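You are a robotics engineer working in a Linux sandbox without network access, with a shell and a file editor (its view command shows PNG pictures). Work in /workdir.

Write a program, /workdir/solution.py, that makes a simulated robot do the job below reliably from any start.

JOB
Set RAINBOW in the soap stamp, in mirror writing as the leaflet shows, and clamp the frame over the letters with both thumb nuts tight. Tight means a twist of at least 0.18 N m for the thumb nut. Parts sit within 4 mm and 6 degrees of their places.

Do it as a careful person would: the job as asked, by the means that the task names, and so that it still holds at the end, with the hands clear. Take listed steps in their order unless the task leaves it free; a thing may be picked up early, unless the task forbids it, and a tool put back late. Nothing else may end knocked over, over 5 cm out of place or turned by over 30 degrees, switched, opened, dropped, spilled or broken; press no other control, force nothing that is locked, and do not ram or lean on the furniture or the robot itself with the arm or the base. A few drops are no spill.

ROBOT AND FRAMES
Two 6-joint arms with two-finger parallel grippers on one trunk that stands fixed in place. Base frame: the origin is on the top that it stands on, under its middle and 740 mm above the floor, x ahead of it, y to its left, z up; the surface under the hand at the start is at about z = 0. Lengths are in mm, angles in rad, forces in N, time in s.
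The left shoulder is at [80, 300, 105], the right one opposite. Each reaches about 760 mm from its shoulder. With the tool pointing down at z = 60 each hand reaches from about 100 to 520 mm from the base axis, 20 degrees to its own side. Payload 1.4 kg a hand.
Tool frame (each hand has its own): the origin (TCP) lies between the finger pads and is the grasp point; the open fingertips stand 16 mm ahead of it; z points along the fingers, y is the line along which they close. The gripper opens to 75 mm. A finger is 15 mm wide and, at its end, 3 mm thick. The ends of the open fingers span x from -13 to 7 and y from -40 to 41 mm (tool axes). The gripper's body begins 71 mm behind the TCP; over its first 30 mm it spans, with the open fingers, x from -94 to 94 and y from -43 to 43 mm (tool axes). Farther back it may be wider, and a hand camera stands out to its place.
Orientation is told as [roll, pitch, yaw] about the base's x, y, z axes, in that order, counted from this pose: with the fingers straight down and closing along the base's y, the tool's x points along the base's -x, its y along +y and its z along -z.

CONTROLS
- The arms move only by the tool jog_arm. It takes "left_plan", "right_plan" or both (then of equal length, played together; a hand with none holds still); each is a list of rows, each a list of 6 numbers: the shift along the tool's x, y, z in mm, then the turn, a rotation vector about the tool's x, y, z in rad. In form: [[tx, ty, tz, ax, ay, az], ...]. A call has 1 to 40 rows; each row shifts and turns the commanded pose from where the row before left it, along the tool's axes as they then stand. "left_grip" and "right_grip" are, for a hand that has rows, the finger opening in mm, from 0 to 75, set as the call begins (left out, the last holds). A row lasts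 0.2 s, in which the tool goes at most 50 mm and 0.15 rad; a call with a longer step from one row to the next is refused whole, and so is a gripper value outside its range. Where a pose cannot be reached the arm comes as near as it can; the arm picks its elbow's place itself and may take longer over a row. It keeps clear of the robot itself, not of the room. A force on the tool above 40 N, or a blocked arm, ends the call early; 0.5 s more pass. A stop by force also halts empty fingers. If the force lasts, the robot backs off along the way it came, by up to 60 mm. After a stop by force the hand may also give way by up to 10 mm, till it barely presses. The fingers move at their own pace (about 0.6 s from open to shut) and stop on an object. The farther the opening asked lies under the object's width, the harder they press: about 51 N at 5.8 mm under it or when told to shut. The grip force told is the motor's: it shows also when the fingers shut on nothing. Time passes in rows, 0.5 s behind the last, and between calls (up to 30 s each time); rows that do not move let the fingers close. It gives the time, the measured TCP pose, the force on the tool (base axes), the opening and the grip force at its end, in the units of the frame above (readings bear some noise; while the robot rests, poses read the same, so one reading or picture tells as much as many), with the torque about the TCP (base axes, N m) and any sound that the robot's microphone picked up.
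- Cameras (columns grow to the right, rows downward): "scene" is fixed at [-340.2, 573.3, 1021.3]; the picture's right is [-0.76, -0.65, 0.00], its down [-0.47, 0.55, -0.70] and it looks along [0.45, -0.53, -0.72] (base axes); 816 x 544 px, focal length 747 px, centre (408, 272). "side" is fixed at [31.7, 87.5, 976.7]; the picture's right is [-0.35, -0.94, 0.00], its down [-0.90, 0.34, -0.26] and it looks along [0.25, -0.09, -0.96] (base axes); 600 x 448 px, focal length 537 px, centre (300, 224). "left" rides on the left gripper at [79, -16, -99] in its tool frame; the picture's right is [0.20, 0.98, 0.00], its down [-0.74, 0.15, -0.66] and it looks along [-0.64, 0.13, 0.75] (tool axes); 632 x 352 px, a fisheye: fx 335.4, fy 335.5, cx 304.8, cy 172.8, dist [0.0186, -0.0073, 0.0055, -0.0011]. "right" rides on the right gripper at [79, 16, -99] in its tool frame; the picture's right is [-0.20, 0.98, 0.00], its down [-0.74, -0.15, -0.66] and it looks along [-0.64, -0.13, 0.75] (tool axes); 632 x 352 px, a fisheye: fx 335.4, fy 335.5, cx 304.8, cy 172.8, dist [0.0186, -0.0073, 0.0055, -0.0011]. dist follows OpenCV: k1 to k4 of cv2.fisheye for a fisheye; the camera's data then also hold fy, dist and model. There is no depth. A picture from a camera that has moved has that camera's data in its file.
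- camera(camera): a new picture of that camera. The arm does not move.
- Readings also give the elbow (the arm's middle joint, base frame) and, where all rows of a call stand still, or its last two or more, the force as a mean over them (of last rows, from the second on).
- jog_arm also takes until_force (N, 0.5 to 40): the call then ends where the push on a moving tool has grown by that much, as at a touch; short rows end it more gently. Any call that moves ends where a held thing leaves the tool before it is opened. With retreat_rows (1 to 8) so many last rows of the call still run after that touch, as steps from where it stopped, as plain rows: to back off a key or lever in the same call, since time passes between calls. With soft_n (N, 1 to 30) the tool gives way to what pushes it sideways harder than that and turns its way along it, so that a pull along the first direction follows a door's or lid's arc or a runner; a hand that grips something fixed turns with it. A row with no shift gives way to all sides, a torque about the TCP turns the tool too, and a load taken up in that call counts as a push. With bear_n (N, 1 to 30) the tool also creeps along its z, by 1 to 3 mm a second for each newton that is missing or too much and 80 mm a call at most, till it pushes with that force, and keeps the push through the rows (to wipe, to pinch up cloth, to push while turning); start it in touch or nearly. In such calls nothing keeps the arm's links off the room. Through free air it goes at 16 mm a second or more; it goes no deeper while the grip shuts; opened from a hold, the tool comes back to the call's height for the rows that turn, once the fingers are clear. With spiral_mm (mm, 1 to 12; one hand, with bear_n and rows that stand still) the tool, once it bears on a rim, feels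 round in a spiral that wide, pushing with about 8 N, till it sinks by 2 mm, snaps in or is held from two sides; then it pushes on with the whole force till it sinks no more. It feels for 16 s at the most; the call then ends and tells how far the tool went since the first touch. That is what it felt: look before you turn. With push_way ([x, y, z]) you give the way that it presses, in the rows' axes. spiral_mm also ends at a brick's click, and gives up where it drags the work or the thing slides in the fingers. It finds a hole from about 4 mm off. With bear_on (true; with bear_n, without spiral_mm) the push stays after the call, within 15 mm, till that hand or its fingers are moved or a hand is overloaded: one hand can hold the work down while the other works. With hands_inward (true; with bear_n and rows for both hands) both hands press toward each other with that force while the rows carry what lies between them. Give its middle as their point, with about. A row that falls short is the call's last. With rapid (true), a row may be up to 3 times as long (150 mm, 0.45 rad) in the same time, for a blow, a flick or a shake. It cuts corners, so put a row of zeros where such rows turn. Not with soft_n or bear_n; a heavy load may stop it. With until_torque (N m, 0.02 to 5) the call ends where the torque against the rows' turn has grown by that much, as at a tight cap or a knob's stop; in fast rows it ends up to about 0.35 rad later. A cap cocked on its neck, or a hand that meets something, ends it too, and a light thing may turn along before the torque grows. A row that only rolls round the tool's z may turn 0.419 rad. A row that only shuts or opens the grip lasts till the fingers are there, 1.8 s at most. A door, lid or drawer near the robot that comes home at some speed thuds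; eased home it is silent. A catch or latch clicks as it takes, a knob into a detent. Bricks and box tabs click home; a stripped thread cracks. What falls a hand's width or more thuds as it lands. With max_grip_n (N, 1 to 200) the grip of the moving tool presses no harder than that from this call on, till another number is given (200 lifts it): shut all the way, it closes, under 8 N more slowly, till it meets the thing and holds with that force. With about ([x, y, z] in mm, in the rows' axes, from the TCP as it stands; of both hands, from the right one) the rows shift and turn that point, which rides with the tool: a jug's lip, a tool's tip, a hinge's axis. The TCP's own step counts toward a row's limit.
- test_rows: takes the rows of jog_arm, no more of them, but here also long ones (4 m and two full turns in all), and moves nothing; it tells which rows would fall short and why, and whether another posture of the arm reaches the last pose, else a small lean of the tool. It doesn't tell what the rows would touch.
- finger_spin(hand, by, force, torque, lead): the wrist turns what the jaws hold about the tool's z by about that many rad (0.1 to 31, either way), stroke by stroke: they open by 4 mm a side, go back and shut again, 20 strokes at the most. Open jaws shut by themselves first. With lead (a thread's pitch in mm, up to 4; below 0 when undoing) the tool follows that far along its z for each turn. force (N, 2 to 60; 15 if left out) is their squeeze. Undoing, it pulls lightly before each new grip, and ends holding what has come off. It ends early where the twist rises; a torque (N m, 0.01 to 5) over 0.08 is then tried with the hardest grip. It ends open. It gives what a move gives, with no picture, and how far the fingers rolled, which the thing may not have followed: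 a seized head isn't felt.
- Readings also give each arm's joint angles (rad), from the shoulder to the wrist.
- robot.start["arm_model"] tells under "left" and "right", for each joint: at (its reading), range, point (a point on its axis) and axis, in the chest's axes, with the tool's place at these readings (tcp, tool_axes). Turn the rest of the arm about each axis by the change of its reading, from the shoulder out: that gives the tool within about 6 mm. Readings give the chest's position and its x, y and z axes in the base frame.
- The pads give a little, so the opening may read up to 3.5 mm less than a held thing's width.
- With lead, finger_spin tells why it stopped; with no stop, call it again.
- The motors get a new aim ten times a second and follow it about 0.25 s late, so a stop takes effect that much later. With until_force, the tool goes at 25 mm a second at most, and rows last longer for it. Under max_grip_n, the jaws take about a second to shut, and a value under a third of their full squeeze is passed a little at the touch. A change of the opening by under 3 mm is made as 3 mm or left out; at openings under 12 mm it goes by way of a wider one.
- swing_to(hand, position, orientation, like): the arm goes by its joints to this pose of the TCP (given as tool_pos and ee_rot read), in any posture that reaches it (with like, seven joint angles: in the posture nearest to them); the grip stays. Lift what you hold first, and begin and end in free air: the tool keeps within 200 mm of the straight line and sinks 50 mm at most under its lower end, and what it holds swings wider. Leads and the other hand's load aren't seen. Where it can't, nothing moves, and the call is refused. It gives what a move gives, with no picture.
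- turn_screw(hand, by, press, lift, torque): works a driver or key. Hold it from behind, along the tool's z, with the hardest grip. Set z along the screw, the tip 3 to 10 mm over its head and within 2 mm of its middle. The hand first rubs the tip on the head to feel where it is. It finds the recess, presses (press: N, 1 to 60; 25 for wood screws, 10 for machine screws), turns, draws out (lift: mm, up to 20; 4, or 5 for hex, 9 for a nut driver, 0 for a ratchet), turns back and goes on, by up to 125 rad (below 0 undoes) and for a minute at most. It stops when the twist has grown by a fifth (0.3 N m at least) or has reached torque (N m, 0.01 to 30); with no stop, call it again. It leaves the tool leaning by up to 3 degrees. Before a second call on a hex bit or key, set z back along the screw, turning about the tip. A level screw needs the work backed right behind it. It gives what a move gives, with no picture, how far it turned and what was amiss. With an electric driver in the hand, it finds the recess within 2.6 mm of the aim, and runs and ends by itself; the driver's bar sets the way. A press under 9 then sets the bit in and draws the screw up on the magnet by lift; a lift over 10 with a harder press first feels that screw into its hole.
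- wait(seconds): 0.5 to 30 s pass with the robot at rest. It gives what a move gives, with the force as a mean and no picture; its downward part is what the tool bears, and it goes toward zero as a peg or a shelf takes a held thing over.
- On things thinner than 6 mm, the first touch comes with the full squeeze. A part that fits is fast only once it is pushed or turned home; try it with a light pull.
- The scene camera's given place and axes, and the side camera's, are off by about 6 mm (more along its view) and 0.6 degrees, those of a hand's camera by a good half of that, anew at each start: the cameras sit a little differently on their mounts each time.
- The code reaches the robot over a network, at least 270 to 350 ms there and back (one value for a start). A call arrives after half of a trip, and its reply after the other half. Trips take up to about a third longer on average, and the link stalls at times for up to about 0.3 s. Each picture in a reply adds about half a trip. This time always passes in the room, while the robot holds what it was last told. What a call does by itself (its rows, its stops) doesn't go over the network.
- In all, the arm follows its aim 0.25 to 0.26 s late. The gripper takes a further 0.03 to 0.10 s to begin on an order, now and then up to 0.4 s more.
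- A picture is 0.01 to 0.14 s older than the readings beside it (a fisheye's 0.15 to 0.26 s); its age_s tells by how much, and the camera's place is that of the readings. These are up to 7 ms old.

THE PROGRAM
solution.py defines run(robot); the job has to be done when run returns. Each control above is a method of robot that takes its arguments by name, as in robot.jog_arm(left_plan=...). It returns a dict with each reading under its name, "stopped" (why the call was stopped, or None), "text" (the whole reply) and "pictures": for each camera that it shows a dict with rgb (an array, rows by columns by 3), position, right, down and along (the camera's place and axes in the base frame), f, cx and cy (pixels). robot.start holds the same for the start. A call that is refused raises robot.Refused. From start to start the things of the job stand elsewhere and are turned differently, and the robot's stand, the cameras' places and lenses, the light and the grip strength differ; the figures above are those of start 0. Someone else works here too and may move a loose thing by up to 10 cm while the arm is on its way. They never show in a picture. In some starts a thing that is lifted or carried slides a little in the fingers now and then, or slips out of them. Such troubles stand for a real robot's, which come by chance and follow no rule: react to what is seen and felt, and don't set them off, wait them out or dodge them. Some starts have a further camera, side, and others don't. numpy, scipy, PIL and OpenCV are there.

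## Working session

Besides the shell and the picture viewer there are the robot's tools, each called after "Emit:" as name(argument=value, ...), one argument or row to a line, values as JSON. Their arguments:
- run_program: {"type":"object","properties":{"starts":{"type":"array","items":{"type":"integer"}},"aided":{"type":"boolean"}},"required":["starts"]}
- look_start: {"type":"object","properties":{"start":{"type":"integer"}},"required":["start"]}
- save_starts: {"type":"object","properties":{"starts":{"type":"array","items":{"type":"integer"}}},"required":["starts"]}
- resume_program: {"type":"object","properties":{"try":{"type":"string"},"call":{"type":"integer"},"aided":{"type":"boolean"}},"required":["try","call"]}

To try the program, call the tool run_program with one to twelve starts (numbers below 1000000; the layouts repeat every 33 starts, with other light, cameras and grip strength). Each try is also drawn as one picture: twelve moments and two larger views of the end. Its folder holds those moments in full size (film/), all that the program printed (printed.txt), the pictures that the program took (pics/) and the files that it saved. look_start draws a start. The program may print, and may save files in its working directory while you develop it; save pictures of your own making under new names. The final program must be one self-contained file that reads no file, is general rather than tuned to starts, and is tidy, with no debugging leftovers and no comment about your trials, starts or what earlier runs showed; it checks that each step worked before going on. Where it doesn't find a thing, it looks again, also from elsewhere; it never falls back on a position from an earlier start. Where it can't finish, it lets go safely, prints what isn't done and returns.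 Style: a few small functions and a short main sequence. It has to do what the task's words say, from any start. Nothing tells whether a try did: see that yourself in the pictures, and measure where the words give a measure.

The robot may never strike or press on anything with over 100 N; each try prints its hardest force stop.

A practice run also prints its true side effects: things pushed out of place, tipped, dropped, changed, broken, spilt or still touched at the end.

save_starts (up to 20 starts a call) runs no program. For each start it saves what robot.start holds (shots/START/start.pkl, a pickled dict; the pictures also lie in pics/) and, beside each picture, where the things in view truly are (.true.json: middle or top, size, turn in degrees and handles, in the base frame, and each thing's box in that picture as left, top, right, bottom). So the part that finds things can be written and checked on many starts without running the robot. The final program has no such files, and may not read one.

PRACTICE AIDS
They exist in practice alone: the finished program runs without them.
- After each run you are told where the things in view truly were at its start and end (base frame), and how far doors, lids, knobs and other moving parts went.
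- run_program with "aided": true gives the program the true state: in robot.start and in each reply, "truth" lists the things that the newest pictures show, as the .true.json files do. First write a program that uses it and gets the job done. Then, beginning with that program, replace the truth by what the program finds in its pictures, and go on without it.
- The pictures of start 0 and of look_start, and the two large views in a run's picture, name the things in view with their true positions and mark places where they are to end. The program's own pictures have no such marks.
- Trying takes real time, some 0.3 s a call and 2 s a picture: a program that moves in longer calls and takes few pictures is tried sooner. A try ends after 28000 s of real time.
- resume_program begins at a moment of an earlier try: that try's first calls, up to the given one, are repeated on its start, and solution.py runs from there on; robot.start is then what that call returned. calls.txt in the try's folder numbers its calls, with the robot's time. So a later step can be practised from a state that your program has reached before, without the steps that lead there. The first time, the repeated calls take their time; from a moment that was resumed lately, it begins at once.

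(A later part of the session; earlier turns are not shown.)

```bash
cd /workdir; sed -n 830,1230p solution.py
```

```text
def read_letter(view, block):
    """Gathers evidence on which way up a block's letter stands, and turns its pose round if need be."""
    place = inv(view.place(block.belief.x)) @ block.pose()
    face = grid(np.linspace(-8, 8, 13), np.linspace(-8.5, 8.5, 17))
    points = np.c_[face * (LETTERS[block.name][1] / 20, 1), np.full(len(face), TALL)]
    points = carry(place, points + grid((-0.8, 0, 0.8), (-0.8, 0, 0.8), [0])[:, None])
    if unit(place[:3, 3]) @ place[:3, 2] > -0.3 or view.pixels(points)[2].mean() < 0.95:
        return
    strokes = np.array(STROKES[block.name])
    ink = np.linspace(strokes[:-1], strokes[1:], 12).reshape(-1, 2)
    drawn = np.exp(-norm((face[:, None] - ink) * (1, 1.4), axis=-1).min(1) ** 2 / 5)
    likeness = np.corrcoef(-view.sample(view.project(points)).sum(-1), [drawn, drawn[::-1]])[:-2, -2:].max(0)
    block.upright += (likeness[0] - likeness[1]) * (200 / norm(place[:3, 3])) ** 2
    if block.upright < 0:
        block.anchor, block.upright = block.anchor @ HALF_TURN, -block.upright


def relief(clutter):
    """For each cell of a map, how far it is to the nearest clutter and how high that may be. Small pieces are
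    arches, half as high as long; a broad one is a leaflet's steep slope."""
    room, nearest = ndimage.distance_transform_edt(~clutter, 4, return_indices=True)
    room -= ndimage.distance_transform_edt(clutter, 4)
    labels, count = ndimage.label(clutter)
    lengths = np.array([0] + [8 * cv2.minEnclosingCircle(np.float32(np.argwhere(labels == i + 1)))[1] for i in range(count)])
    length = lengths[labels[tuple(nearest)]]
    return room, np.maximum(np.clip(length / 2, 36, 55), (20 - 2 * room) * (length > 130))


class World:
    def __init__(self, robot):
        self.robot, self.belief = robot, Belief()
        self.arms = [Arm(robot, side, self.belief) for side in ("right", "left")]
        make = lambda name, shape, sigma=LOOSE: Thing(name, shape, self.belief, sigma)
        self.stamp, self.rack = make("stamp", STAMP, FLAT), make("rack", RACK, FLAT * (1, 1, 5, 5, 5, 1))
        self.frame = make("frame", FRAME, LOOSE * (1, 1, 0.5, 0.15, 0.15, 1))
        self.blocks = [make(letter, block_shape(*LETTERS[letter])) for letter in LETTERS]
        self.nuts = [make(f"nut {i}", NUT, LOOSE * (1, 1, 0.5, 0.25, 0.25, 0)) for i in (1, 2)]
        self.things = [self.stamp, self.frame, *self.blocks, *self.nuts, self.rack]
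        for arm in self.arms:
            arm.jaws = make("fingers", fingers(75))
            arm.jaws.put(np.eye(4), [0.1, 0.1, 0.1, 0, 0, 0], arm)
        self.own = [(TRUNK, pose(-30 * X))] + [(FOOT, pose(arm.base[:3, 3] * (1, 1, 0))) for arm in self.arms]
        self.spots = np.stack(np.meshgrid(np.arange(-60, 640, 4.0), np.arange(-680, 680, 4), 0, indexing="ij"), -1)[:, :, 0]
        self.votes, self.tops, self.room = (np.full(self.spots.shape[:2], value) for value in (0.0, 0.0, 40.0))

    def standing(self):
        return [thing for thing in self.things if thing.anchor is not None and thing.holder not in self.arms]

    def draw(self, view, things):
        to_camera = inv(view.place(self.belief.x))
        for thing in things:
            view.layers.pop(thing, None)
            if not thing.doubtful():
                view.draw(thing, thing.shape, to_camera @ thing.pose(), -3 if thing is self.frame and not thing.holder else 1)

    def look(self, arm, *wanted):
        """Takes a picture with a hand camera, updates all that it shows and searches it for what is missing.
        Returns the view; its `seen` holds the things that were recognised."""
        view = arm.view()
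        for thing in (thing for thing in wanted if thing.holder is not self.stamp):
            self.belief.loosen(thing.part, IN_HAND if thing.holder else np.minimum(thing.sigma, SHIFT / thing.shape.radius))
        for block in (block for block in self.blocks if block.toppled() and not block.holder):
            self.belief.loosen(block.part, WOBBLE)
        if arm.held is self.frame:
            follow_slide(view, self.frame)
        if not arm.jaws.sure and arm.opening > 74:
            arm.jaws.sure = track(view, arm.jaws)
        for i, (shape, place) in enumerate(self.own + [(fingers(round(arm.opening)), arm.tool()), (PALM, arm.tool())]):
            view.draw(i, shape, inv(view.place(self.belief.x)) @ place, 1.2)
        self.draw(view, self.things)
        for thing in sorted(self.things, key=lambda thing: (not thing.sure, not thing.holder in self.arms, thing.shape.radius < 60)):
            there = None
            near = thing.sure and not thing.holder and norm(thing.middle() - view.place(self.belief.x)[:3, 3]) < 320
            if near or thing in wanted and (thing.sure or thing is self.stamp and thing.anchor is not None):
                there = track(view, thing, shaded=thing in wanted)
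            if there is False and thing is not self.stamp and not thing.holder:
                thing.forget()
            if thing.worth < PROVEN and not thing.holder and self.seek(view, thing):
                there = True
            thing.sure |= bool(there)
            self.draw(view, [thing] * (there is not None))
            if there:
                view.seen.add(thing)
                if thing.name in STROKES:
                    read_letter(view, thing)
        self.forget_doubles()
        return view

    def forget_doubles(self):
        """Of two small things that are thought to be in the same place, the less certain one is sought anew."""
        small = sorted((thing for thing in self.blocks + self.nuts if thing.sure), key=lambda thing: thing.worth + bool(thing.holder))
        for worse, better in itertools.combinations(small, 2):
            if not worse.holder and better.shape.distance(carry(inv(better.pose()), worse.middle()[None])) < 0:
                worse.forget()

    def seek(self, view, thing):
        """Searches the top near a camera for a thing."""
        camera, spots = view.place(self.belief.x), self.spots.reshape(-1, 3)
        spots = spots[norm(spots - camera[:3, 3], axis=1) < 380]
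        for base, top in ((self.stamp, DECK - 2), (self.rack, 11), (self.frame, 7.5)):
            if base.sure and thing not in (self.stamp, self.rack, base) and base.holder not in self.arms:
                local = carry(inv(base.pose()), spots) * (1, 1, 0) + Z
                spots[base.shape.distance(local) < 0, 2] = base.pose()[2, 3].clip(0) + top
        before = thing.anchor, self.belief.x.copy(), self.belief.cov.copy()
        view.focus(thing)
        for place, worth in search(view, camera, thing.shape, spots):
            worth -= TOPPLED * (place[2, 2] < 0.97)
            if worth > max(0.45, thing.worth + 0.03) and match(view, thing.shape, (inv(camera) @ place)[None])[1] > 0.7:
                thing.put(place if place[0, 1] >= 0 else place @ HALF_TURN, thing.sigma)
                if track(view, thing, 0.6):
                    thing.upright = 0
                    return True
                thing.anchor, self.belief.x, self.belief.cov = before[0], before[1].copy(), before[2].copy()
        return False

    def chart(self, views):
        """Maps how far each spot of the top is from clutter, which is wherever the pictures do not show it bare."""
        for view in views:
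            self.draw(view, self.things)
            view.focus(None)
            row, column, clear = view.pixels(carry(inv(view.place(self.belief.x)), self.spots))
            self.votes += clear * (view.bare[row, column] - 0.4)
        for thing in self.standing():
            local = carry(inv(thing.pose()), self.spots + Z * thing.middle()[2])
            self.votes[thing.shape.distance(local) < (18 if thing is self.stamp else 8)] = 9
        for shape, place in self.own:
            self.votes[shape.distance(carry(inv(place), self.spots + Z)) < 8] = 9
        clutter = ndimage.binary_opening(self.votes < 0, np.ones((3, 3)))
        self.room, self.tops = relief(clutter)


# ---------------------------------------------------------------- moving clear of things

HOME = np.array([0, -0.1, 1.7, 1.3, 0, 0])
FOLDED = np.array([-0.9, -0.15, 1.8, 1.3, 0, 0])
CRAMPED = 2.35    # with the elbow bent farther, the hand comes close to the arm's own foot
NEAR, FAR = (-0.4, 1.95, 1.45, 0), (0.1, 1.55, 1.3, 0)
SWEEP = np.array([(0.6, *FAR, 1.5), (0.6, *FAR, 0), (1.0, *FAR, -0.8), (1.2, *FAR, 0.8), (1.5, *NEAR, 1.5), (1.4, *NEAR, 0),
                  (0.8, *NEAR, -0.8), (0, *NEAR, -1.5), (-0.2, *NEAR, 0.8), (-0.8, *NEAR, 0.4), (-0.3, *FAR, 0)])


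def gaps(world, points, skip=()):
    """How far each set of points (the last axis but one) stays from everything that stands on the top."""
    cells = ((points[..., :2] - world.spots[0, 0, :2]) / 4).round().astype(int).clip(0, np.subtract(world.room.shape, 1))
    cells = cells[..., 0], cells[..., 1]
    out = np.maximum(world.room[cells], points[..., 2] - world.tops[cells]).min(-1).clip(None, 40)
    low, high = points[..., :2].min((0, 1), initial=1e3), points[..., :2].max((0, 1), initial=-1e3)
    solids = [(thing.shape, thing.pose()) for thing in world.standing() if thing not in skip]
    for shape, place in world.own + solids + [(BRACKETS, place) for shape, place in solids if shape is STAMP]:
        if np.any(abs(place[:2, 3] - (low + high) / 2) > (high - low) / 2 + shape.radius + 40):
            continue
        local = carry(inv(place), points)
        near = (abs(local - shape.middle) < np.ptp(shape.corners, axis=0) / 2 + 40).all(-1)
        gap = np.full(near.shape, 40.0)
        gap[near] = shape.distance(local[near])
        out = np.minimum(out, gap.min(-1) - 6 * (shape in (TRUNK, FOOT)))
    return out


def clearance(world, arm, q, opening, load=None, skip=()):
    """The least room around the hand, and the points `load` that it carries, at each set of joint angles."""
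    points = hand_points(2 * round(opening / 2))
    placed = carry(arm.tool(q), points if load is None else np.vstack([points, load]))
    return np.minimum(gaps(world, placed, skip), placed[..., :len(points), 2][..., points[:, 2] < 0].min(-1))


def load_points(arm):
    return carry(arm.held.local(), arm.held.shape.outline[:, 0]) if arm.held else None


def rise(arm, q, height):
    """The joint path straight up until the tool is at least this high. Close to the arm's foot, its upper
    part slants outward."""
    place = arm.tool(q)
    climb = max(height - place[2, 3], 0)
    lifts = np.linspace(0, climb, 1 + int(np.ceil(climb / 10)))
    slant = (lifts - max(60 - place[2, 3], 0)).clip(0) * 0.7 * (q[2] > CRAMPED)
    return arm.raised(pose(np.outer(slant, arm.outward(place))) @ place, lifts)


def recover(arm):
    """After a stop: takes the hand into free air, upward or else backward, and sets its aim anew."""
    try:
        arm.follow(rise(arm, arm.q, 95))
    except Trouble:
        with suppress(Trouble):
            arm.glide(arm.tool() @ pose(-50 * Z))
    arm.realign()


def routes(world, arm, goal, opening):
    """The clearest of a few joint paths to the goal: up, across (if need be drawn in) and down."""
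    options = []
    for drawn_in in (False, True):
        for height in (0, 80, 110, 140):
            up, down = rise(arm, arm.q, height), rise(arm, goal, height)[::-1]
            stops = [up[-1]] + [(up[-1] + down[0]) / 2 * (0.8, 0, 0, 0, 0, 1) + HOME] * drawn_in + [down[0]]
            across = np.vstack([np.linspace(a, b, 2 + int(abs(b - a).sum() / 0.14))[1:] for a, b in zip(stops, stops[1:])])
            path = np.vstack([up, across, down])
            room = clearance(world, arm, path, opening, load_points(arm))
            low = carry(arm.tool(across), hand_points(0) if not arm.held else load_points(arm))[..., 2].min()
            worth = min(room[len(up):len(up) + len(across)].min(), low - 20, room.min() + 15, 15)
            options.append((worth - 100 * (arm.leeway(path[1:]).min() < -0.02), path[1:]))
            if options[-1][0] >= 15:
                yield path[1:]
    options.sort(key=lambda option: (-option[0], len(option[1])))
    yield from (path for worth, path in options if min(options[0][0] - 2, 4) < worth < 15)


def travel(world, arm, goal, opening=None, onward=()):
    """Takes an arm to the goal's joint angles, if it can go on from there through the poses `onward`.
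    The other arm is folded away first."""
    for other in world.arms:
        if other is not arm and unfolded(other) and abs(goal - folded(arm)).max() > 0:
            travel(world, other, folded(other))
    if arm.adrift:
        recover(arm)
    for path in routes(world, arm, goal, max(arm.opening, opening or 0)):
        if arm.manages(np.vstack([path, *(arm.raised(place, 0) for place in onward)])):
            arm.follow(path, grip=opening, rest=3)
            return arm.learn()
    raise Blocked(f"the robot is in the way of its {arm.side} arm")


def folded(arm):
    return FOLDED * arm.mirror


def unfolded(arm):
    return abs(arm.q - folded(arm)).max() > 0.1


def viewpoints(world, thing, arms):
    """Ways (arm, joint angles) to look at a thing from over it, the most convenient first."""
    yaw, height = grid(np.arange(0, 360, 20) * DEG, (85, 115)).T
    options = []
    for arm in arms:
        q = arm.raised(pose(thing.middle() * (1, 1, 0), np.outer(yaw, Z)) @ DOWN, height)
        worth = np.minimum(clearance(world, arm, q, 60), 25) - 3 * abs(q[:, 5]) - abs(q - arm.q).max(1) + height / 30
        worth += 20 * (arm.tool(q)[:, 2, 2] ** 2 - 1) - norm(thing.middle() - arm.base[:3, 3]) / 60
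        options += [(w, arm, angles) for w, angles, ok in zip(worth, q, arm.leeway(q) > 0) if ok and w > -15]
    return [option[1:] for option in sorted(options, key=lambda option: -option[0])]


def inspect(world, thing, arms, tries=3):
    """Looks at a thing from over where it is thought to be, from other sides if that fails."""
    used = []
    for arm, q in viewpoints(world, thing, arms):
        if len(used) < tries and all(arm is not other or abs(q[5] - roll) > 0.9 for other, roll in used):
            with suppress(Trouble):
                travel(world, arm, q, 60)
                used.append((arm, q[5]))
                view = world.look(arm, thing)
                world.chart([view])
                if thing in view.seen and not thing.doubtful():
                    return True
    return False


def sweep(world, arm, until=None):
    """Looks over an arm's half of the top. The many views of the same things also calibrate the arm."""
    views = []
    for q in SWEEP * arm.mirror + RANDOM.normal(0, 0.1 * bool(until), SWEEP.shape) * (1, 0, 0, 0, 0, 3):
        if until and not until.doubtful():
            break
        with suppress(Trouble):
            travel(world, arm, q, 14 if arm.jaws.sure else 75)
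            views.append(world.look(arm))
            del views[-1].maps, views[-1].lines
    world.chart(views)


def find(world, thing):
    """Makes sure where a thing is: looks where it was last, then all over the top."""
    if thing.doubtful() and thing.anchor is not None:
        inspect(world, thing, world.arms)
    for arm in world.arms * 2:
        if thing.doubtful():
            sweep(world, arm, thing)
    if not thing.sure:
        raise Lost(f"{thing.name} is nowhere to be seen")


def fold(world):
    for arm in world.arms * 2:
        with suppress(Trouble):
            if unfolded(arm):
                travel(world, arm, folded(arm))


# ---------------------------------------------------------------- choosing grasps

SLACK = 14    # how much wider than a thing the fingers open
SKEWS = pose(turn=grid((0, -0.27, 0.27), [0], (0, -0.35, 0.35)))    # of the tool; a block follows the closing fingers
SHALLOW = 3    # the cost of a grasp with the very fingertips, which serves only to move a thing


@functools.cache
def grasps(shape):
    """The ways to hold a shape: the tool's poses in its frame, the widths between the fingers, and their costs."""
    if shape is NUT:
        height, ways = 8, grid(np.arange(0, 360, 20), (-35, -28, -20, -10, 0, 10, 20, 28, 35), [0], (0, 1.5))
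    elif shape is FRAME:
        height, ways = 8, np.vstack([grid((0, 180), (-30, -15, 0, 15, 30), [0], [0]), grid((0, 180), [0], (-40, 40), [0])])
    else:
        height, ways = 21, grid((0, 90, 180, 270), np.arange(-180, 180, 15), (-5.5, -3.5, -1.5, 1, 3.5), (0, 3.5, 7))
    yaw, pitch, aside, back = ways.T
    tools = pose(Z * height, np.outer(yaw * DEG, Z)) @ turn(Y, pitch * DEG) @ DOWN @ pose(np.c_[aside, 0 * back, -10 - back])
    widths = np.ptp(tools[:, :3, 1] @ shape.parts[0].T, axis=1).round()
    tips = [carry(tool, fingers(width).edges[:, 0]) for tool, width in zip(tools, widths)]
    free = shape.distance(np.array(tips)).min(1) > -1
    free &= abs(aside) < np.ptp(tools[:, :3, 0] @ shape.parts[0].T, axis=1) / 2 - 1.2
    return tools[free], widths[free], (abs(aside + 0.5) / 8 + back / 5 + SHALLOW * (back > 5))[free]


def efforts(world, thing, places, base=0.0, slacks=(SLACK,), skew=SKEWS[0], skip=None):
    """How awkward it is to hold a thing, by [place, arm, grasp], on top of `base`; inf where it can't be done.
    The room around the hand is checked, for the best of them, with the fingers open by each of the slacks."""
    tools, widths, _ = grasps(thing.shape)
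    total = np.where(-places[:, 2, :3] @ tools[:, :3, 2].T > 0.62, 0, np.inf)[:, None] + np.zeros((2, 1)) + base
    for a, arm in enumerate(world.arms):
        p, g = np.nonzero(total[:, a] < np.inf)
        held = places[p] @ (tools @ skew)[g]
        q = arm.solve(held)
        lowest = held[:, 2, 3] + (np.float32(held[:, 2, :3]) @ np.float32(HAND_HULL.T)).min(1)
        cost = 3 * np.hypot(*held[:, 2, :2].T) + 8 * (0.2 - arm.leeway(q)).clip(0) + abs(q[:, 5]) / 10
        cost += 6 * (abs(q[:, 0]) - 1.4).clip(0) + 15 * (q[:, 2] - CRAMPED).clip(0)
        cost += 30 * (0.9 - q[:, 2]).clip(0) + (norm((held - arm.base)[:, :2, 3], axis=1) - 520).clip(0) / 20
        total[p, a, g] += np.where((arm.leeway(q) > 0) & (lowest > 0.5), cost, np.inf)
        if slacks:
            best = np.argsort(total[p, a, g])[:500]
            room = np.full(len(p), -1.0)
            for width in np.unique(widths[g[best]]):
                some = best[(widths[g[best]] == width) & (total[p[best], a, g[best]] < np.inf)]
                room[some] = np.min([gaps(world, carry(held[some], hand_points(max(width + slack, 0))), [thing, skip])
                                     for slack in slacks], 0)
            total[p, a, g] += np.where(room > 0.8, 5 / room.clip(0.8), np.inf)
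            tight = (q[:, 2] > CRAMPED - 0.15) & (room > 0.8)
            total[p[tight], a, g[tight]] += (12 - arm.elbow_room(q[tight])).clip(0) / 2
    return total


def free_places(world, thing):
    """Poses in which to set a thing down on the open top, where it then comes to rest, and what they cost."""
    spots = grid(np.arange(110, 380, 15), np.arange(-255, 260, 15), [0])
    cone = np.vstack([disc(r, z, z)[::2] for r, z in ((0, 5), (20, 5), (40, 5), (75, 45), (110, 80))])
    worth = gaps(world, spots[:, None] + cone, [thing]).clip(None, 15) - abs(spots[:, 1]) / 30 + RANDOM.normal(0, 1, len(spots))
    chosen = []
    for _ in range(5):
        chosen.append(spots[worth.argmax()])
        worth[norm(spots - chosen[-1], axis=1) < 70] = -99
    shape, upright = thing.shape, thing.pose()[2, 2] > 0.8
    tilts = pose(turn=np.array([(0, 0, 0)] if upright else [(0, 0, 0), (0, 15, 0), (0, -15, 0), (25, 0, 0), (-25, 0, 0)]) * DEG)
    rests = np.repeat(shape.rests[:1] if upright else shape.rests, len(tilts), 0)
    tilted = shape.grounded(rests @ np.tile(tilts, (len(rests) // len(tilts), 1, 1)))
    over = pose(np.array(chosen)[:, None], np.outer(np.arange(0, 360, 30) * DEG, Z)).reshape(-1, 1, 4, 4)
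    places, rests = (over @ tilted).reshape(-1, 4, 4), (over @ rests).reshape(-1, 4, 4)
    room = gaps(world, carry(rests, shape.outline[:, 0]), [thing])
    return places, rests, np.where(room > 10, 30 / room.clip(10), np.inf) + norm(places - rests, axis=(1, 2)).clip(0, 2)


def parking(world, arm):
    """Where an arm can set down what it holds."""
    places, _, cost = free_places(world, arm.held)
    base = np.full((len(places), 2, len(grasps(arm.held.shape)[0])), np.inf)
    base[:, world.arms.index(arm), arm.held.grasp] = cost
    return places[efforts(world, arm.held, places, base).min((1, 2)).argmin()]


def retaking(world, thing, rests, onward):
    """The least effort of taking a thing again from each of these poses, with what follows by [arm, grasp]."""
    rests, index = np.unique(rests, axis=0, return_inverse=True)
    checked = np.hstack([efforts(world, thing, some, onward).min((1, 2)) for some in np.array_split(rests, 6)])
    return np.minimum(checked, efforts(world, thing, rests, onward, ()).min((1, 2)) + 5)[index.ravel()]


def taking(world, thing, base):
    """The least effort of taking a thing where it is, by [1, arm, grasp], and the skew for it.
    Skewed grasps are the last resort for a block."""
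    here = thing.pose()[None]
    ways = [efforts(world, thing, here, grasps(thing.shape)[2] + base)]
    if thing in world.blocks and (base.max() > 8 or ways[0].min() == np.inf):
        ways += [efforts(world, thing, here, grasps(thing.shape)[2] + base + RANDOM.uniform(2, 4), (SLACK + 6,), skew)
                 for skew in SKEWS[1:]]
    return np.min(ways, 0), np.argmin(ways, 0)


def detours(world, thing, onward, moves):
    """Places on the open top for a thing, and the effort of all that follows from each, `onward` at last.
    The more moves it has behind it, the more a further one costs that does not set it upright."""
    places, rests, cost = free_places(world, thing)
    then, here = retaking(world, thing, rests, onward), thing.pose()
    if here[2, 2] < 0.8:
        upright = rests[:, 2, 2] > 0.9
        righting = efforts(world, thing, places[upright], (cost + then + 1)[upright, None, None], ())
        then = np.minimum(then, retaking(world, thing, rests, grasps(thing.shape)[2] + righting.min(0) + 1))
    then = np.minimum(then, onward.min() + 40 - 25 * rests[:, 2, 2].clip(0))
    then += 2 * moves * (rests[:, 2, 2] - here[2, 2] < 0.15)
    then += 20 * np.array([alike(rest, here, 30, 0.3) for rest in rests])
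    return places, cost + then + 1
```

```bash
cd /workdir; sed -n 1230,1621p solution.py; cat w/ed.py
```

```text
    return places, cost + then + 1


def plan(world, thing, goals, steepest, grudge, moves):
    """The arm, grasp and skew with which to take a thing, and the pose to bring it to: one of the goals (then with
    True) or else a place from which it can be taken better. At a goal the tool leans by no more than `steepest`.
    `grudge` is an extra cost by [arm, grasp], for what has failed before."""
    tools, _, costs = grasps(thing.shape)
    start, skews = taking(world, thing, grudge)
    fit = (-tools[:, 2, 2] > np.cos(steepest)) & (costs < SHALLOW)
    finish = 2 * efforts(world, thing, goals, np.where(fit, 0, np.inf), (-6, SLACK), skip=world.frame)
    total, places, onward = start + finish, goals, costs + finish.min(0)
    if total.min() >= onward.min() + 4.5:
        stops, then = detours(world, thing, onward, moves)
        indirect = efforts(world, thing, stops, start + then[:, None, None])
        if indirect.min() < total.min():
            total, places = indirect, stops
    if total.min() == np.inf:
        raise Trouble(f"no way to take {thing.name}")
    p, a, g = np.unravel_index(total.argmin(), total.shape)
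    return world.arms[a], g, skews[0, a, g], places[p], places is goals


# ---------------------------------------------------------------- picking and placing

def rested(shape, place):
    """The resting pose on the top that is nearest to a pose."""
    ups = shape.rests[:, 2, :3] @ place[:3, :3].T
    up = ups[ups[:, 2].argmax()]
    return shape.grounded(nudge(place, np.r_[0, 0, 0, unit(np.cross(up, Z)) * np.arccos(min(up[2], 1))], shape))


def holding(arm):
    return arm.held and abs(arm.opening + 1 - grasps(arm.held.shape)[1][arm.held.grasp]) < 4.5


def lifted(arm, hold):
    """Where the tool goes from a grasp: straight up, or close to the arm's foot back the way it came."""
    return pose(5 * Z) @ hold @ pose(-42 * Z) if arm.solve(hold)[2] > CRAMPED - 0.05 else pose(45 * Z) @ hold


def pick(world, thing, arm, grasp, skew, margin):
    """Looks at a thing from close by, grips it and lifts it. For a flat thing the fingertips go down to the top.
    The grasp has to be one that the arm could also make if the thing were nearer to its foot by the margin."""
    tools, widths, _ = grasps(thing.shape)
    before = thing.pose()
    hold = before @ tools[grasp] @ SKEWS[skew]
    worst = pose(-margin * arm.outward(hold)) @ hold
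    travel(world, arm, arm.raised(hold @ pose(-55 * Z), 0), widths[grasp] + SLACK + 6 * (skew > 0),
           [worst @ pose(-25 * Z), worst, pose(-4 * Z) @ worst, lifted(arm, worst)])
    if thing not in world.look(arm, thing).seen:
        thing.forget()
    if not thing.sure or not alike(before, thing.pose(), 7, 0.25):
        raise Trouble(f"{thing.name} is not where it was")
    hold = thing.pose() @ tools[grasp] @ SKEWS[skew]
    ground = thing.shape.bottom(thing.pose()).clip(0)
    flat = thing.shape in (FRAME, NUT) and ground < 5
    way = np.array([hold @ pose(-12 * Z), pose(3 * Z) @ hold, hold])
    if not arm.manages(arm.raised(way, 0)):
        raise Blocked(f"the robot is in the way of its {arm.side} arm")
    arm.glide(*way[:2])
    arm.settle(pose(1.5 * Z) @ hold)
    if flat:
        arm.glide(pose(-4.5 * Z) @ hold, step=2)
    arm.grip(0, 40)
    tips = flat * (fingers(widths[grasp]).bottom(arm.tool()) - ground)
    miss = untwist(inv(hold) @ pose(-np.clip(tips, -3, 3) * Z) @ arm.tool())[:3] * (1, 0, 1)
    thing.put(pose(-miss) @ inv(tools[grasp]), IN_HAND * (0.8, 0.5, 0.5 if flat and tips < 3 else 2, 0.5, 0.5, 0.5), arm)
    arm.held, thing.grasp = thing, grasp
    if not holding(arm):
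        raise Trouble(f"the fingers missed {thing.name}")
    arm.glide(pose(5 * Z) @ arm.tool(), lifted(arm, arm.tool()), step=8)


def check_hold(world, arm, *others):
    """Measures how the held thing sits in the fingers, along with other things. Returns all that was seen."""
    for _ in range(3):
        if not holding(arm):
            break
        seen = world.look(arm, arm.held, *others).seen
        if arm.held in seen:
            return seen
        world.belief.loosen(arm.held.part, 4 * IN_HAND)
    raise Trouble(f"{arm.held.name} is not in the fingers as it should be")


def tool_for(arm, place):
    """The tool's pose that brings the held thing to a pose."""
    return place @ inv(arm.held.local())


def release(arm):
    """Opens the fingers and lifts the hand off."""
    thing, arm.held = arm.held, None
    thing.put(thing.pose(), thing.sigma)
    thing.forget()
    arm.grip(grasps(thing.shape)[1][thing.grasp] + SLACK)
    arm.follow(rise(arm, arm.q, arm.tool()[2, 3] + 50))


def set_down(world, arm, place):
    """Stands the held thing on the top."""
    thing = arm.held
    travel(world, arm, arm.raised(tool_for(arm, place), 35), onward=[tool_for(arm, place)])
    with suppress(Trouble):
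        check_hold(world, arm)
    arm.glide(tool_for(arm, pose(-2.5 * Z) @ place))
    release(arm)
    thing.put(rested(thing.shape, thing.pose()), STANDING)
    thing.sure = True
    world.look(arm, thing)


def let_go(world):
    """Frees the hands: what they still hold is set down on the open top."""
    for arm in world.arms:
        for _ in range(3):
            with suppress(Trouble):
                if holding(arm):
                    set_down(world, arm, parking(world, arm))
        with suppress(Trouble):
            if holding(arm):
                arm.glide(pose(-arm.held.shape.bottom(arm.held.pose()) * Z) @ arm.tool(), until_force=15)
        with suppress(Trouble):
            if arm.held:
                release(arm)


# ---------------------------------------------------------------- fitting the parts

TAPS = [1.1 * i ** 0.5 * np.array([np.cos(2.4 * i), np.sin(2.4 * i)]) for i in range(14)]    # a sunflower's pattern


def guide(world, arm, slot, edge):
    """A function for the tool's poses that hold a thing off its slot: along the stamp, across it, up, and tilted
    about the line `edge` mm to one side of its middle. That side goes down; it is the one the arm manages better."""
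    def at(along, across, up, tilt, side=None):
        side = side or lower
        change = pose(slot[:3, 3] + (along, side * (across + edge), up), -side * tilt * DEG * X)
        return tool_for(arm, world.stamp.pose() @ change @ pose(-slot[:3, 3] - side * edge * Y) @ slot)

    lower = max((1, -1), key=lambda side: arm.leeway(arm.solve(at(0, 0, 20, 15, side))))
    return at


def height_over(world, thing, slot):
    return (inv(world.stamp.pose() @ slot) @ thing.pose())[2, 3]


def set_letter(world, arm, slot):
    """Puts the held block in the pocket like a book on a shelf: one end of its foot first, that end against
    the wall, upright, and then along the row up to its neighbour."""
    at = guide(world, arm, slot, 0)
    for deep in (2, 0, -2):
        travel(world, arm, arm.raised(at(-10, -3.5, 42, 12), 0))
        seen = check_hold(world, arm, world.stamp)
        arm.glide(at(-8, -3.5, 15, 12))
        if world.stamp not in seen | check_hold(world, arm, world.stamp):
            world.stamp.forget()
            raise Trouble("the stamp is not where it was")
        arm.settle(at(-5, -3.5, 12, 12))
        arm.glide(at(-1.5, -3.5, 10, 12), at(-1.5, -3.5, deep, 12), at(3, -3.5, deep, 12), at(-2, -3.5, deep, 12), step=1.5)
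        low = min(height_over(world, arm.held, slot), 5.5) + deep - 4
        arm.glide(at(-1.5, 7, low, 12), at(-1.5, 4, low - 6, 0), at(-1.5, 0, low - 6, 0), at(4, 0, low - 5, 0), step=1.5)
        if height_over(world, arm.held, slot) < 2.8:
            return release(arm)
    raise Trouble(f"{arm.held.name} does not go into the pocket")


def set_frame(world, arm, slot):
    """Hooks one rail of the held frame behind the letters, swings it level over them and works it down the studs."""
    at = guide(world, arm, slot, 10.85)
    for _ in range(3):
        travel(world, arm, arm.raised(at(1.3, 3.5, 50, 18), 0))
        check_hold(world, arm, world.stamp)
        arm.glide(at(1.3, 3.5, 29, 18))
        check_hold(world, arm, world.stamp)
        arm.settle(at(1.3, 3.5, 28, 18))
        arm.glide(at(1.3, 3.5, 19.5, 18), at(1.3, -1.5, 19.5, 18), at(1.3, -1.5, 19.5, 0), at(0, 0, 18, 0), step=1.2)
        check_hold(world, arm, world.stamp)
        arm.glide(at(0, 0, 11, 0), step=1.2)
        arm.glide(*[at(r * np.cos(a), r * np.sin(a), 11, 0) for r, a in zip(np.linspace(2.5, 0, 20), np.arange(20))], step=2)
        arm.glide(at(0, 0, -5, 0), step=2)
        if height_over(world, arm.held, slot) < 3:
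            return release(arm)
    raise Trouble("the frame does not go over the letters and studs")


def set_nut(world, arm, slot):
    """Taps the held nut on its stud, first beside its hole and then round about the middle, until it drops on
    or the stud keeps it from moving aside."""
    def at(up, aside=(0, 0)):
        return tool_for(arm, world.stamp.pose() @ pose((*aside, up)) @ slot)

    for first in (0, np.pi, 0):
        travel(world, arm, arm.raised(at(34), 0))
        check_hold(world, arm, world.stamp, world.frame)
        arm.glide(at(11))
        check_hold(world, arm, world.stamp, world.frame)
        closing = (inv(world.stamp.pose()) @ at(0))[:2, :2] @ turn(Z, first)[:2, 1]
        heights, landings, drift = [], [], np.zeros(2)
        for spot in [5 * closing, *TAPS]:
            top = max(heights, default=4)
            arm.settle(at(top + 3.5, spot - drift))
            arm.glide(at(top - 6.5, spot - drift), step=1.5)
            *landed, height = (inv(world.stamp.pose()) @ arm.held.pose() - slot)[:3, 3]
            landings.append(landed)
            if heights and height < top - 1.8 or len(landings) == 4 and np.ptp(landings, axis=0).max() < 2.2:
                return release(arm)
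            heights.append(height)
            drift = (drift + 0.4 * (landed - spot)).clip(-3, 3)
            arm.glide(pose(4 * Z) @ arm.tool(), step=1.5)
    raise Trouble(f"{arm.held.name} does not go onto its stud")


def in_place(world, thing, slot):
    """Looks whether a thing lies flat in its slot; if not, it counts as loose again."""
    spread, tolerance = SEATS[thing.shape.colour if thing.shape in (FRAME, NUT) else "letter"]
    thing.put(slot, spread, world.stamp)
    thing.sure = True
    arm = max(world.arms, key=unfolded)
    seen = thing in world.look(arm, thing, world.stamp).seen or inspect(world, thing, world.arms)
    if seen and np.all(abs(untwist(inv(slot) @ thing.local())) < tolerance):
        return True
    thing.put(thing.pose(), LOOSE * (0.1, 0.1, 2, 2, 2, 0.4))
    thing.sure = seen
    return False


def blame(thing, grasp, trouble):
    """What each grasp of a thing costs more after this one has failed; those like it share in that."""
    tools = grasps(thing.shape)[0][:, :3, :3]
    apart = ((tools - tools[grasp]) ** 2).sum((1, 2))
    share = 3 * (apart < 0.01) if isinstance(trouble, Blocked) else np.exp(-2.5 * apart)
    return share + 2 * (np.arange(len(tools)) == grasp)


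def mount(world, thing, slots, fit, steepest=35 * DEG):
    """Brings a thing to one of its poses in the stamp and checks it there; whatever goes wrong, it begins anew."""
    grudge, attempts, moves = np.zeros((2, len(grasps(thing.shape)[0]))), 0, 0
    while attempts < 16:
        arm, attempts = None, attempts + 1
        try:
            find(world, world.stamp)
            find(world, thing)
            if alike(thing.pose(), rested(thing.shape, thing.pose()), 4, 0.13):
                thing.put(rested(thing.shape, thing.pose()), STANDING)
            arm, grasp, skew, place, direct = plan(world, thing, world.stamp.pose() @ slots, steepest, grudge, moves)
            slot = inv(world.stamp.pose()) @ place
            pick(world, thing, arm, grasp, skew, 6 if attempts < 3.5 else 0)
            if not direct:
                moves += 1
                set_down(world, arm, place)
                continue
            fit(world, arm, slot)
            if in_place(world, thing, slot):
                return
        except Trouble as trouble:
            if not isinstance(trouble, Blocked):
                print(f"Trying again: {trouble}.")
            attempts += trouble.cost - 1
            if arm:
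                grudge[world.arms.index(arm)] += blame(thing, grasp, trouble)
            else:
                thing.forget()
                world.rack.forget()
            let_go(world)
    raise Trouble(f"{thing.name} could not be put in its place")


# ---------------------------------------------------------------- tightening the nuts

TIGHT = 0.45    # N m as read, of which up to 0.25 may be the arm's own friction
WIDE = 46    # the opening between strokes
NUT_SEAT, PITCH = 31, 1    # the frame's top, and how far a nut sinks in one turn


def stroke(world, arm, nut):
    """The joint path of the longest clockwise turn that a hand's fingers can make round a nut on its stud."""
    stud = pose((nut.anchor[0, 3], 0, NUT_SEAT + 20), np.outer(np.arange(0, 360, 7) * DEG, Z))
    q = arm.solve(world.stamp.pose() @ stud @ DOWN)
    q = q[q[:, 5].argsort()]
    runs = ndimage.label((arm.leeway(q) > 0.02) & (clearance(world, arm, q, WIDE, skip=[nut, world.frame]) > 1))[0]
    return q[(runs > 0) & (runs == np.bincount(runs, runs > 0).argmax())]


def turn_nut(world, arm, nut):
    """One stroke on a nut. Near the frame it goes step by step and ends where the nut withstands the twist.
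    Tells whether it did so from the start."""
    travel(world, arm, arm.raised(arm.tool(stroke(world, arm, nut)[0]), 40), WIDE)
    nut.put(nut.anchor, (0.3, 0.3, 1.3, 0.01, 0.01, 0), world.stamp)
    world.look(arm, nut, world.frame, world.stamp)
    path, careful = stroke(world, arm, nut), nut.anchor[2, 3] < NUT_SEAT + 1.8
    above = pose((max(nut.anchor[2, 3], nut.local()[2, 3]) - NUT_SEAT + 12) * Z) @ arm.tool(path[0])
    arm.glide(above, step=6)
    arm.settle(above)
    arm.glide(arm.tool(path[0]))
    try:
        arm.grip(0)
        for step, piece in enumerate(np.array_split(path[1:], len(path) // 2 if careful else 1)):
            if abs(arm.opening - 24.3) > 2:
                raise Trouble(f"the fingers lost {nut.name}")
            arm.follow(piece, rest=3)
            if arm.reply[arm.side + "_ft_torque"][2] > TIGHT:
                return careful and step < 5
        return False
    finally:
        nut.anchor[2, 3] = max(nut.anchor[2, 3] - PITCH * (arm.q[5] - path[0, 5]) / (2 * np.pi), NUT_SEAT)
        arm.grip(WIDE)


# ---------------------------------------------------------------- the job

def survey(world):
    for arm in world.arms:
        sweep(world, arm)


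def letter_slots(block):
    """A block's poses in the stamp: seen from above, the word runs from right to left."""
    widths = [width for _, width in LETTERS.values()]
    i = list(LETTERS).index(block.name)
    slot = pose((POCKET / 2 - sum(widths[:i]) - widths[i] / 2, 0, FLOOR))
    return np.array([slot] if block.name in STROKES else [slot, slot @ HALF_TURN])


def absent_letters(world):
    """Looks across the stamp and tells the letters whose colour does not show in their place."""
    along = world.stamp.pose()[:3, 0]
    ways = viewpoints(world, world.stamp, world.arms)
    for arm, q in sorted(ways, key=lambda way: abs(way[0].tool(way[1])[:3, 0] @ along) > 0.35):
        with suppress(Trouble):
            travel(world, arm, q, 60)
            view = world.look(arm, world.stamp)
            return [block for block in world.blocks if absent(view, block)]
    return world.blocks


def set_word(world):
    for block in world.blocks:
        mount(world, block, letter_slots(block), set_letter)
    for block in absent_letters(world):
        if not in_place(world, block, block.anchor):
            mount(world, block, letter_slots(block), set_letter)


def lay_frame(world):
    mount(world, world.frame, pose(23 * Z, [0 * Z, np.pi * Z]), set_frame)


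def start_nut(world, nut, x):
    mount(world, nut, pose((x, 0, 37), np.outer(np.arange(0, 360, 20) * DEG, Z)), set_nut, 3 * DEG)


def start_nuts(world):
    for nut, x in zip(world.nuts, (STUD, -STUD)):
        start_nut(world, nut, x)


def tighten(world):
    """Runs the nuts down by turns, so that the frame stays level, until neither gives."""
    firm, grudge = 0, dict.fromkeys(world.arms, 0)
    for nut in world.nuts * 24:
        arm = max(world.arms, key=lambda arm: len(stroke(world, arm, nut)) + 8 * unfolded(arm) - grudge[arm])
        try:
            firm = firm + 1 if turn_nut(world, arm, nut) else 0
        except Trouble as trouble:
            print(f"Trying again: {trouble}.")
            firm, grudge[arm], stud = 0, grudge[arm] + 5, nut.anchor[0, 3]
            if not in_place(world, nut, nut.anchor):
                start_nut(world, nut, stud)
        if firm == 3:
            return
    raise Trouble("the thumb nuts do not get tight")


STEPS = {"finding the parts": survey, "setting the letters": set_word, "laying the frame over them": lay_frame,
         "starting the nuts": start_nuts, "tightening the nuts": tighten}


def run(robot):
    world, undone = World(robot), list(STEPS)
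    try:
        for name, step in STEPS.items():
            step(world)
            undone.remove(name)
        print("RAINBOW is set and clamped.")
    except Exception as trouble:
        print(f"Not done: {', '.join(undone)} ({trouble}).")
        let_go(world)
    fold(world)
def sub(p,*pairs):
    p='/workdir/src/'+p;s=open(p).read()
    for a,b in zip(pairs[::2],pairs[1::2]):
        assert s.count(a)==1,(p,a,s.count(a));s=s.replace(a,b)
    open(p,'w').write(s)
```

```bash
cd /workdir; cp -r src w/src_old8; cp solution.py w/sol_before_wrap.py; awk 'length>120{print FILENAME":"FNR": "$0}' src/[a-y]_*.py
```

```text
src/b_shape.py:120:     return np.vstack(parts + [edge_samples(part, np.interp(part[:, 2].min(), (-70, -10), (25, 3)))[:, 0] for part in parts])
src/c_view.py:15:     """For each of COLOURS, how well each pixel fits it. The wooden top, of about the hue `cast`, is the white balance."""
src/c_view.py:236:     strips = view.sample(at[:, None, None] + offsets[:, None, None] * across[:, None, None] + along.swapaxes(0, 1)[:, None])
src/d_arm.py:138:         places = forward(np.vstack([aims[:1]] + [np.linspace(a, b, int(n) + 1)[1:] for a, b, n in zip(aims, aims[1:], counts)]))
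src/d_arm.py:172:                                         orientation=Rotation.from_matrix((place @ DOWN)[:3, :3]).as_euler("xyz").tolist(),
src/d_arm.py:234:         return View(picture, lambda x: self.tool(q, x) @ self.mount @ twist(x[..., self.lens]), np.median(self.casts, axis=0))
src/e_world.py:8:     B=[(6, 0.6), (-3, 0.6), (-5, 3.5), (-3, 6.5), (4, 7), (6, 5.5), (6, -5.5), (3, -7), (-3, -6.7), (-6, -3.5), (-3, 0.6)],
src/e_world.py:103:     at = view.project(carry(place, grid(end * WINDOW[-1, 0] + slides, np.arange(-7, 7, 0.5), [8]))).reshape(len(slides), -1, 2)
src/e_world.py:136:     lengths = np.array([0] + [8 * cv2.minEnclosingCircle(np.float32(np.argwhere(labels == i + 1)))[1] for i in range(count)])
src/e_world.py:155:         self.spots = np.stack(np.meshgrid(np.arange(-60, 640, 4.0), np.arange(-680, 680, 4), 0, indexing="ij"), -1)[:, :, 0]
src/e_world.py:166:                 view.draw(thing, thing.shape, to_camera @ thing.pose(), -3 if thing is self.frame and not thing.holder else 1)
src/e_world.py:173:             self.belief.loosen(thing.part, IN_HAND if thing.holder else np.minimum(thing.sigma, SHIFT / thing.shape.radius))
src/e_world.py:183:         for thing in sorted(self.things, key=lambda thing: (not thing.sure, not thing.holder in self.arms, thing.shape.radius < 60)):
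src/e_world.py:204:         small = sorted((thing for thing in self.blocks + self.nuts if thing.sure), key=lambda thing: thing.worth + bool(thing.holder))
src/f_plan.py:9: SWEEP = np.array([(0.6, *FAR, 1.5), (0.6, *FAR, 0), (1.0, *FAR, -0.8), (1.2, *FAR, 0.8), (1.5, *NEAR, 1.5), (1.4, *NEAR, 0),
src/f_plan.py:15:     cells = ((points[..., :2] - world.spots[0, 0, :2]) / 4).round().astype(int).clip(0, np.subtract(world.room.shape, 1))
src/f_plan.py:69:             across = np.vstack([np.linspace(a, b, 2 + int(abs(b - a).sum() / 0.14))[1:] for a, b in zip(stops, stops[1:])])
src/g_grasp.py:16:         height, ways = 8, np.vstack([grid((0, 180), (-30, -15, 0, 15, 30), [0], [0]), grid((0, 180), [0], (-40, 40), [0])])
src/g_grasp.py:20:     tools = pose(Z * height, np.outer(yaw * DEG, Z)) @ turn(Y, pitch * DEG) @ DOWN @ pose(np.c_[aside, 0 * back, -10 - back])
src/g_grasp.py:59:     worth = gaps(world, spots[:, None] + cone, [thing]).clip(None, 15) - abs(spots[:, 1]) / 30 + RANDOM.normal(0, 1, len(spots))
src/g_grasp.py:65:     tilts = pose(turn=np.array([(0, 0, 0)] if upright else [(0, 0, 0), (0, 15, 0), (0, -15, 0), (25, 0, 0), (-25, 0, 0)]) * DEG)
src/g_grasp.py:132:     note("plan", thing.name, world.arms[a].side, g, "direct" if places is goals else places[p][:3, 3].round(), cost=total.min().round(1), skew=skews[0, a, g],
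src/h_skill.py:48:     thing.put(pose(-miss) @ inv(tools[grasp]), IN_HAND * (0.8, 0.5, 0.5 if flat and tips < 3 else 2, 0.5, 0.5, 0.5), arm)
src/h_skill.py:62:             note("hold", arm.held.name, arm.opening, untwist(arm.held.local() @ grasps(arm.held.shape)[0][arm.held.grasp]))
src/h_skill.py:143:         arm.glide(at(-1.5, -3.5, 10, 12), at(-1.5, -3.5, deep, 12), at(3, -3.5, deep, 12), at(-2, -3.5, deep, 12), step=1.5)
src/h_skill.py:146:         arm.glide(at(-1.5, 7, low, 12), at(-1.5, 4, low - 6, 0), at(-1.5, 0, low - 6, 0), at(4, 0, low - 5, 0), step=1.5)
src/h_skill.py:147:         note("pressed", untwist(inv(world.stamp.pose() @ slot) @ arm.held.pose()), arm.reply[arm.side + "_contact_force"])
src/h_skill.py:167:         arm.glide(*[at(r * np.cos(a), r * np.sin(a), 11, 0) for r, a in zip(np.linspace(2.5, 0, 20), np.arange(20))], step=2)
src/h_skill.py:170:         note("pressed", untwist(inv(world.stamp.pose() @ slot) @ arm.held.pose()), arm.reply[arm.side + "_contact_force"])
```

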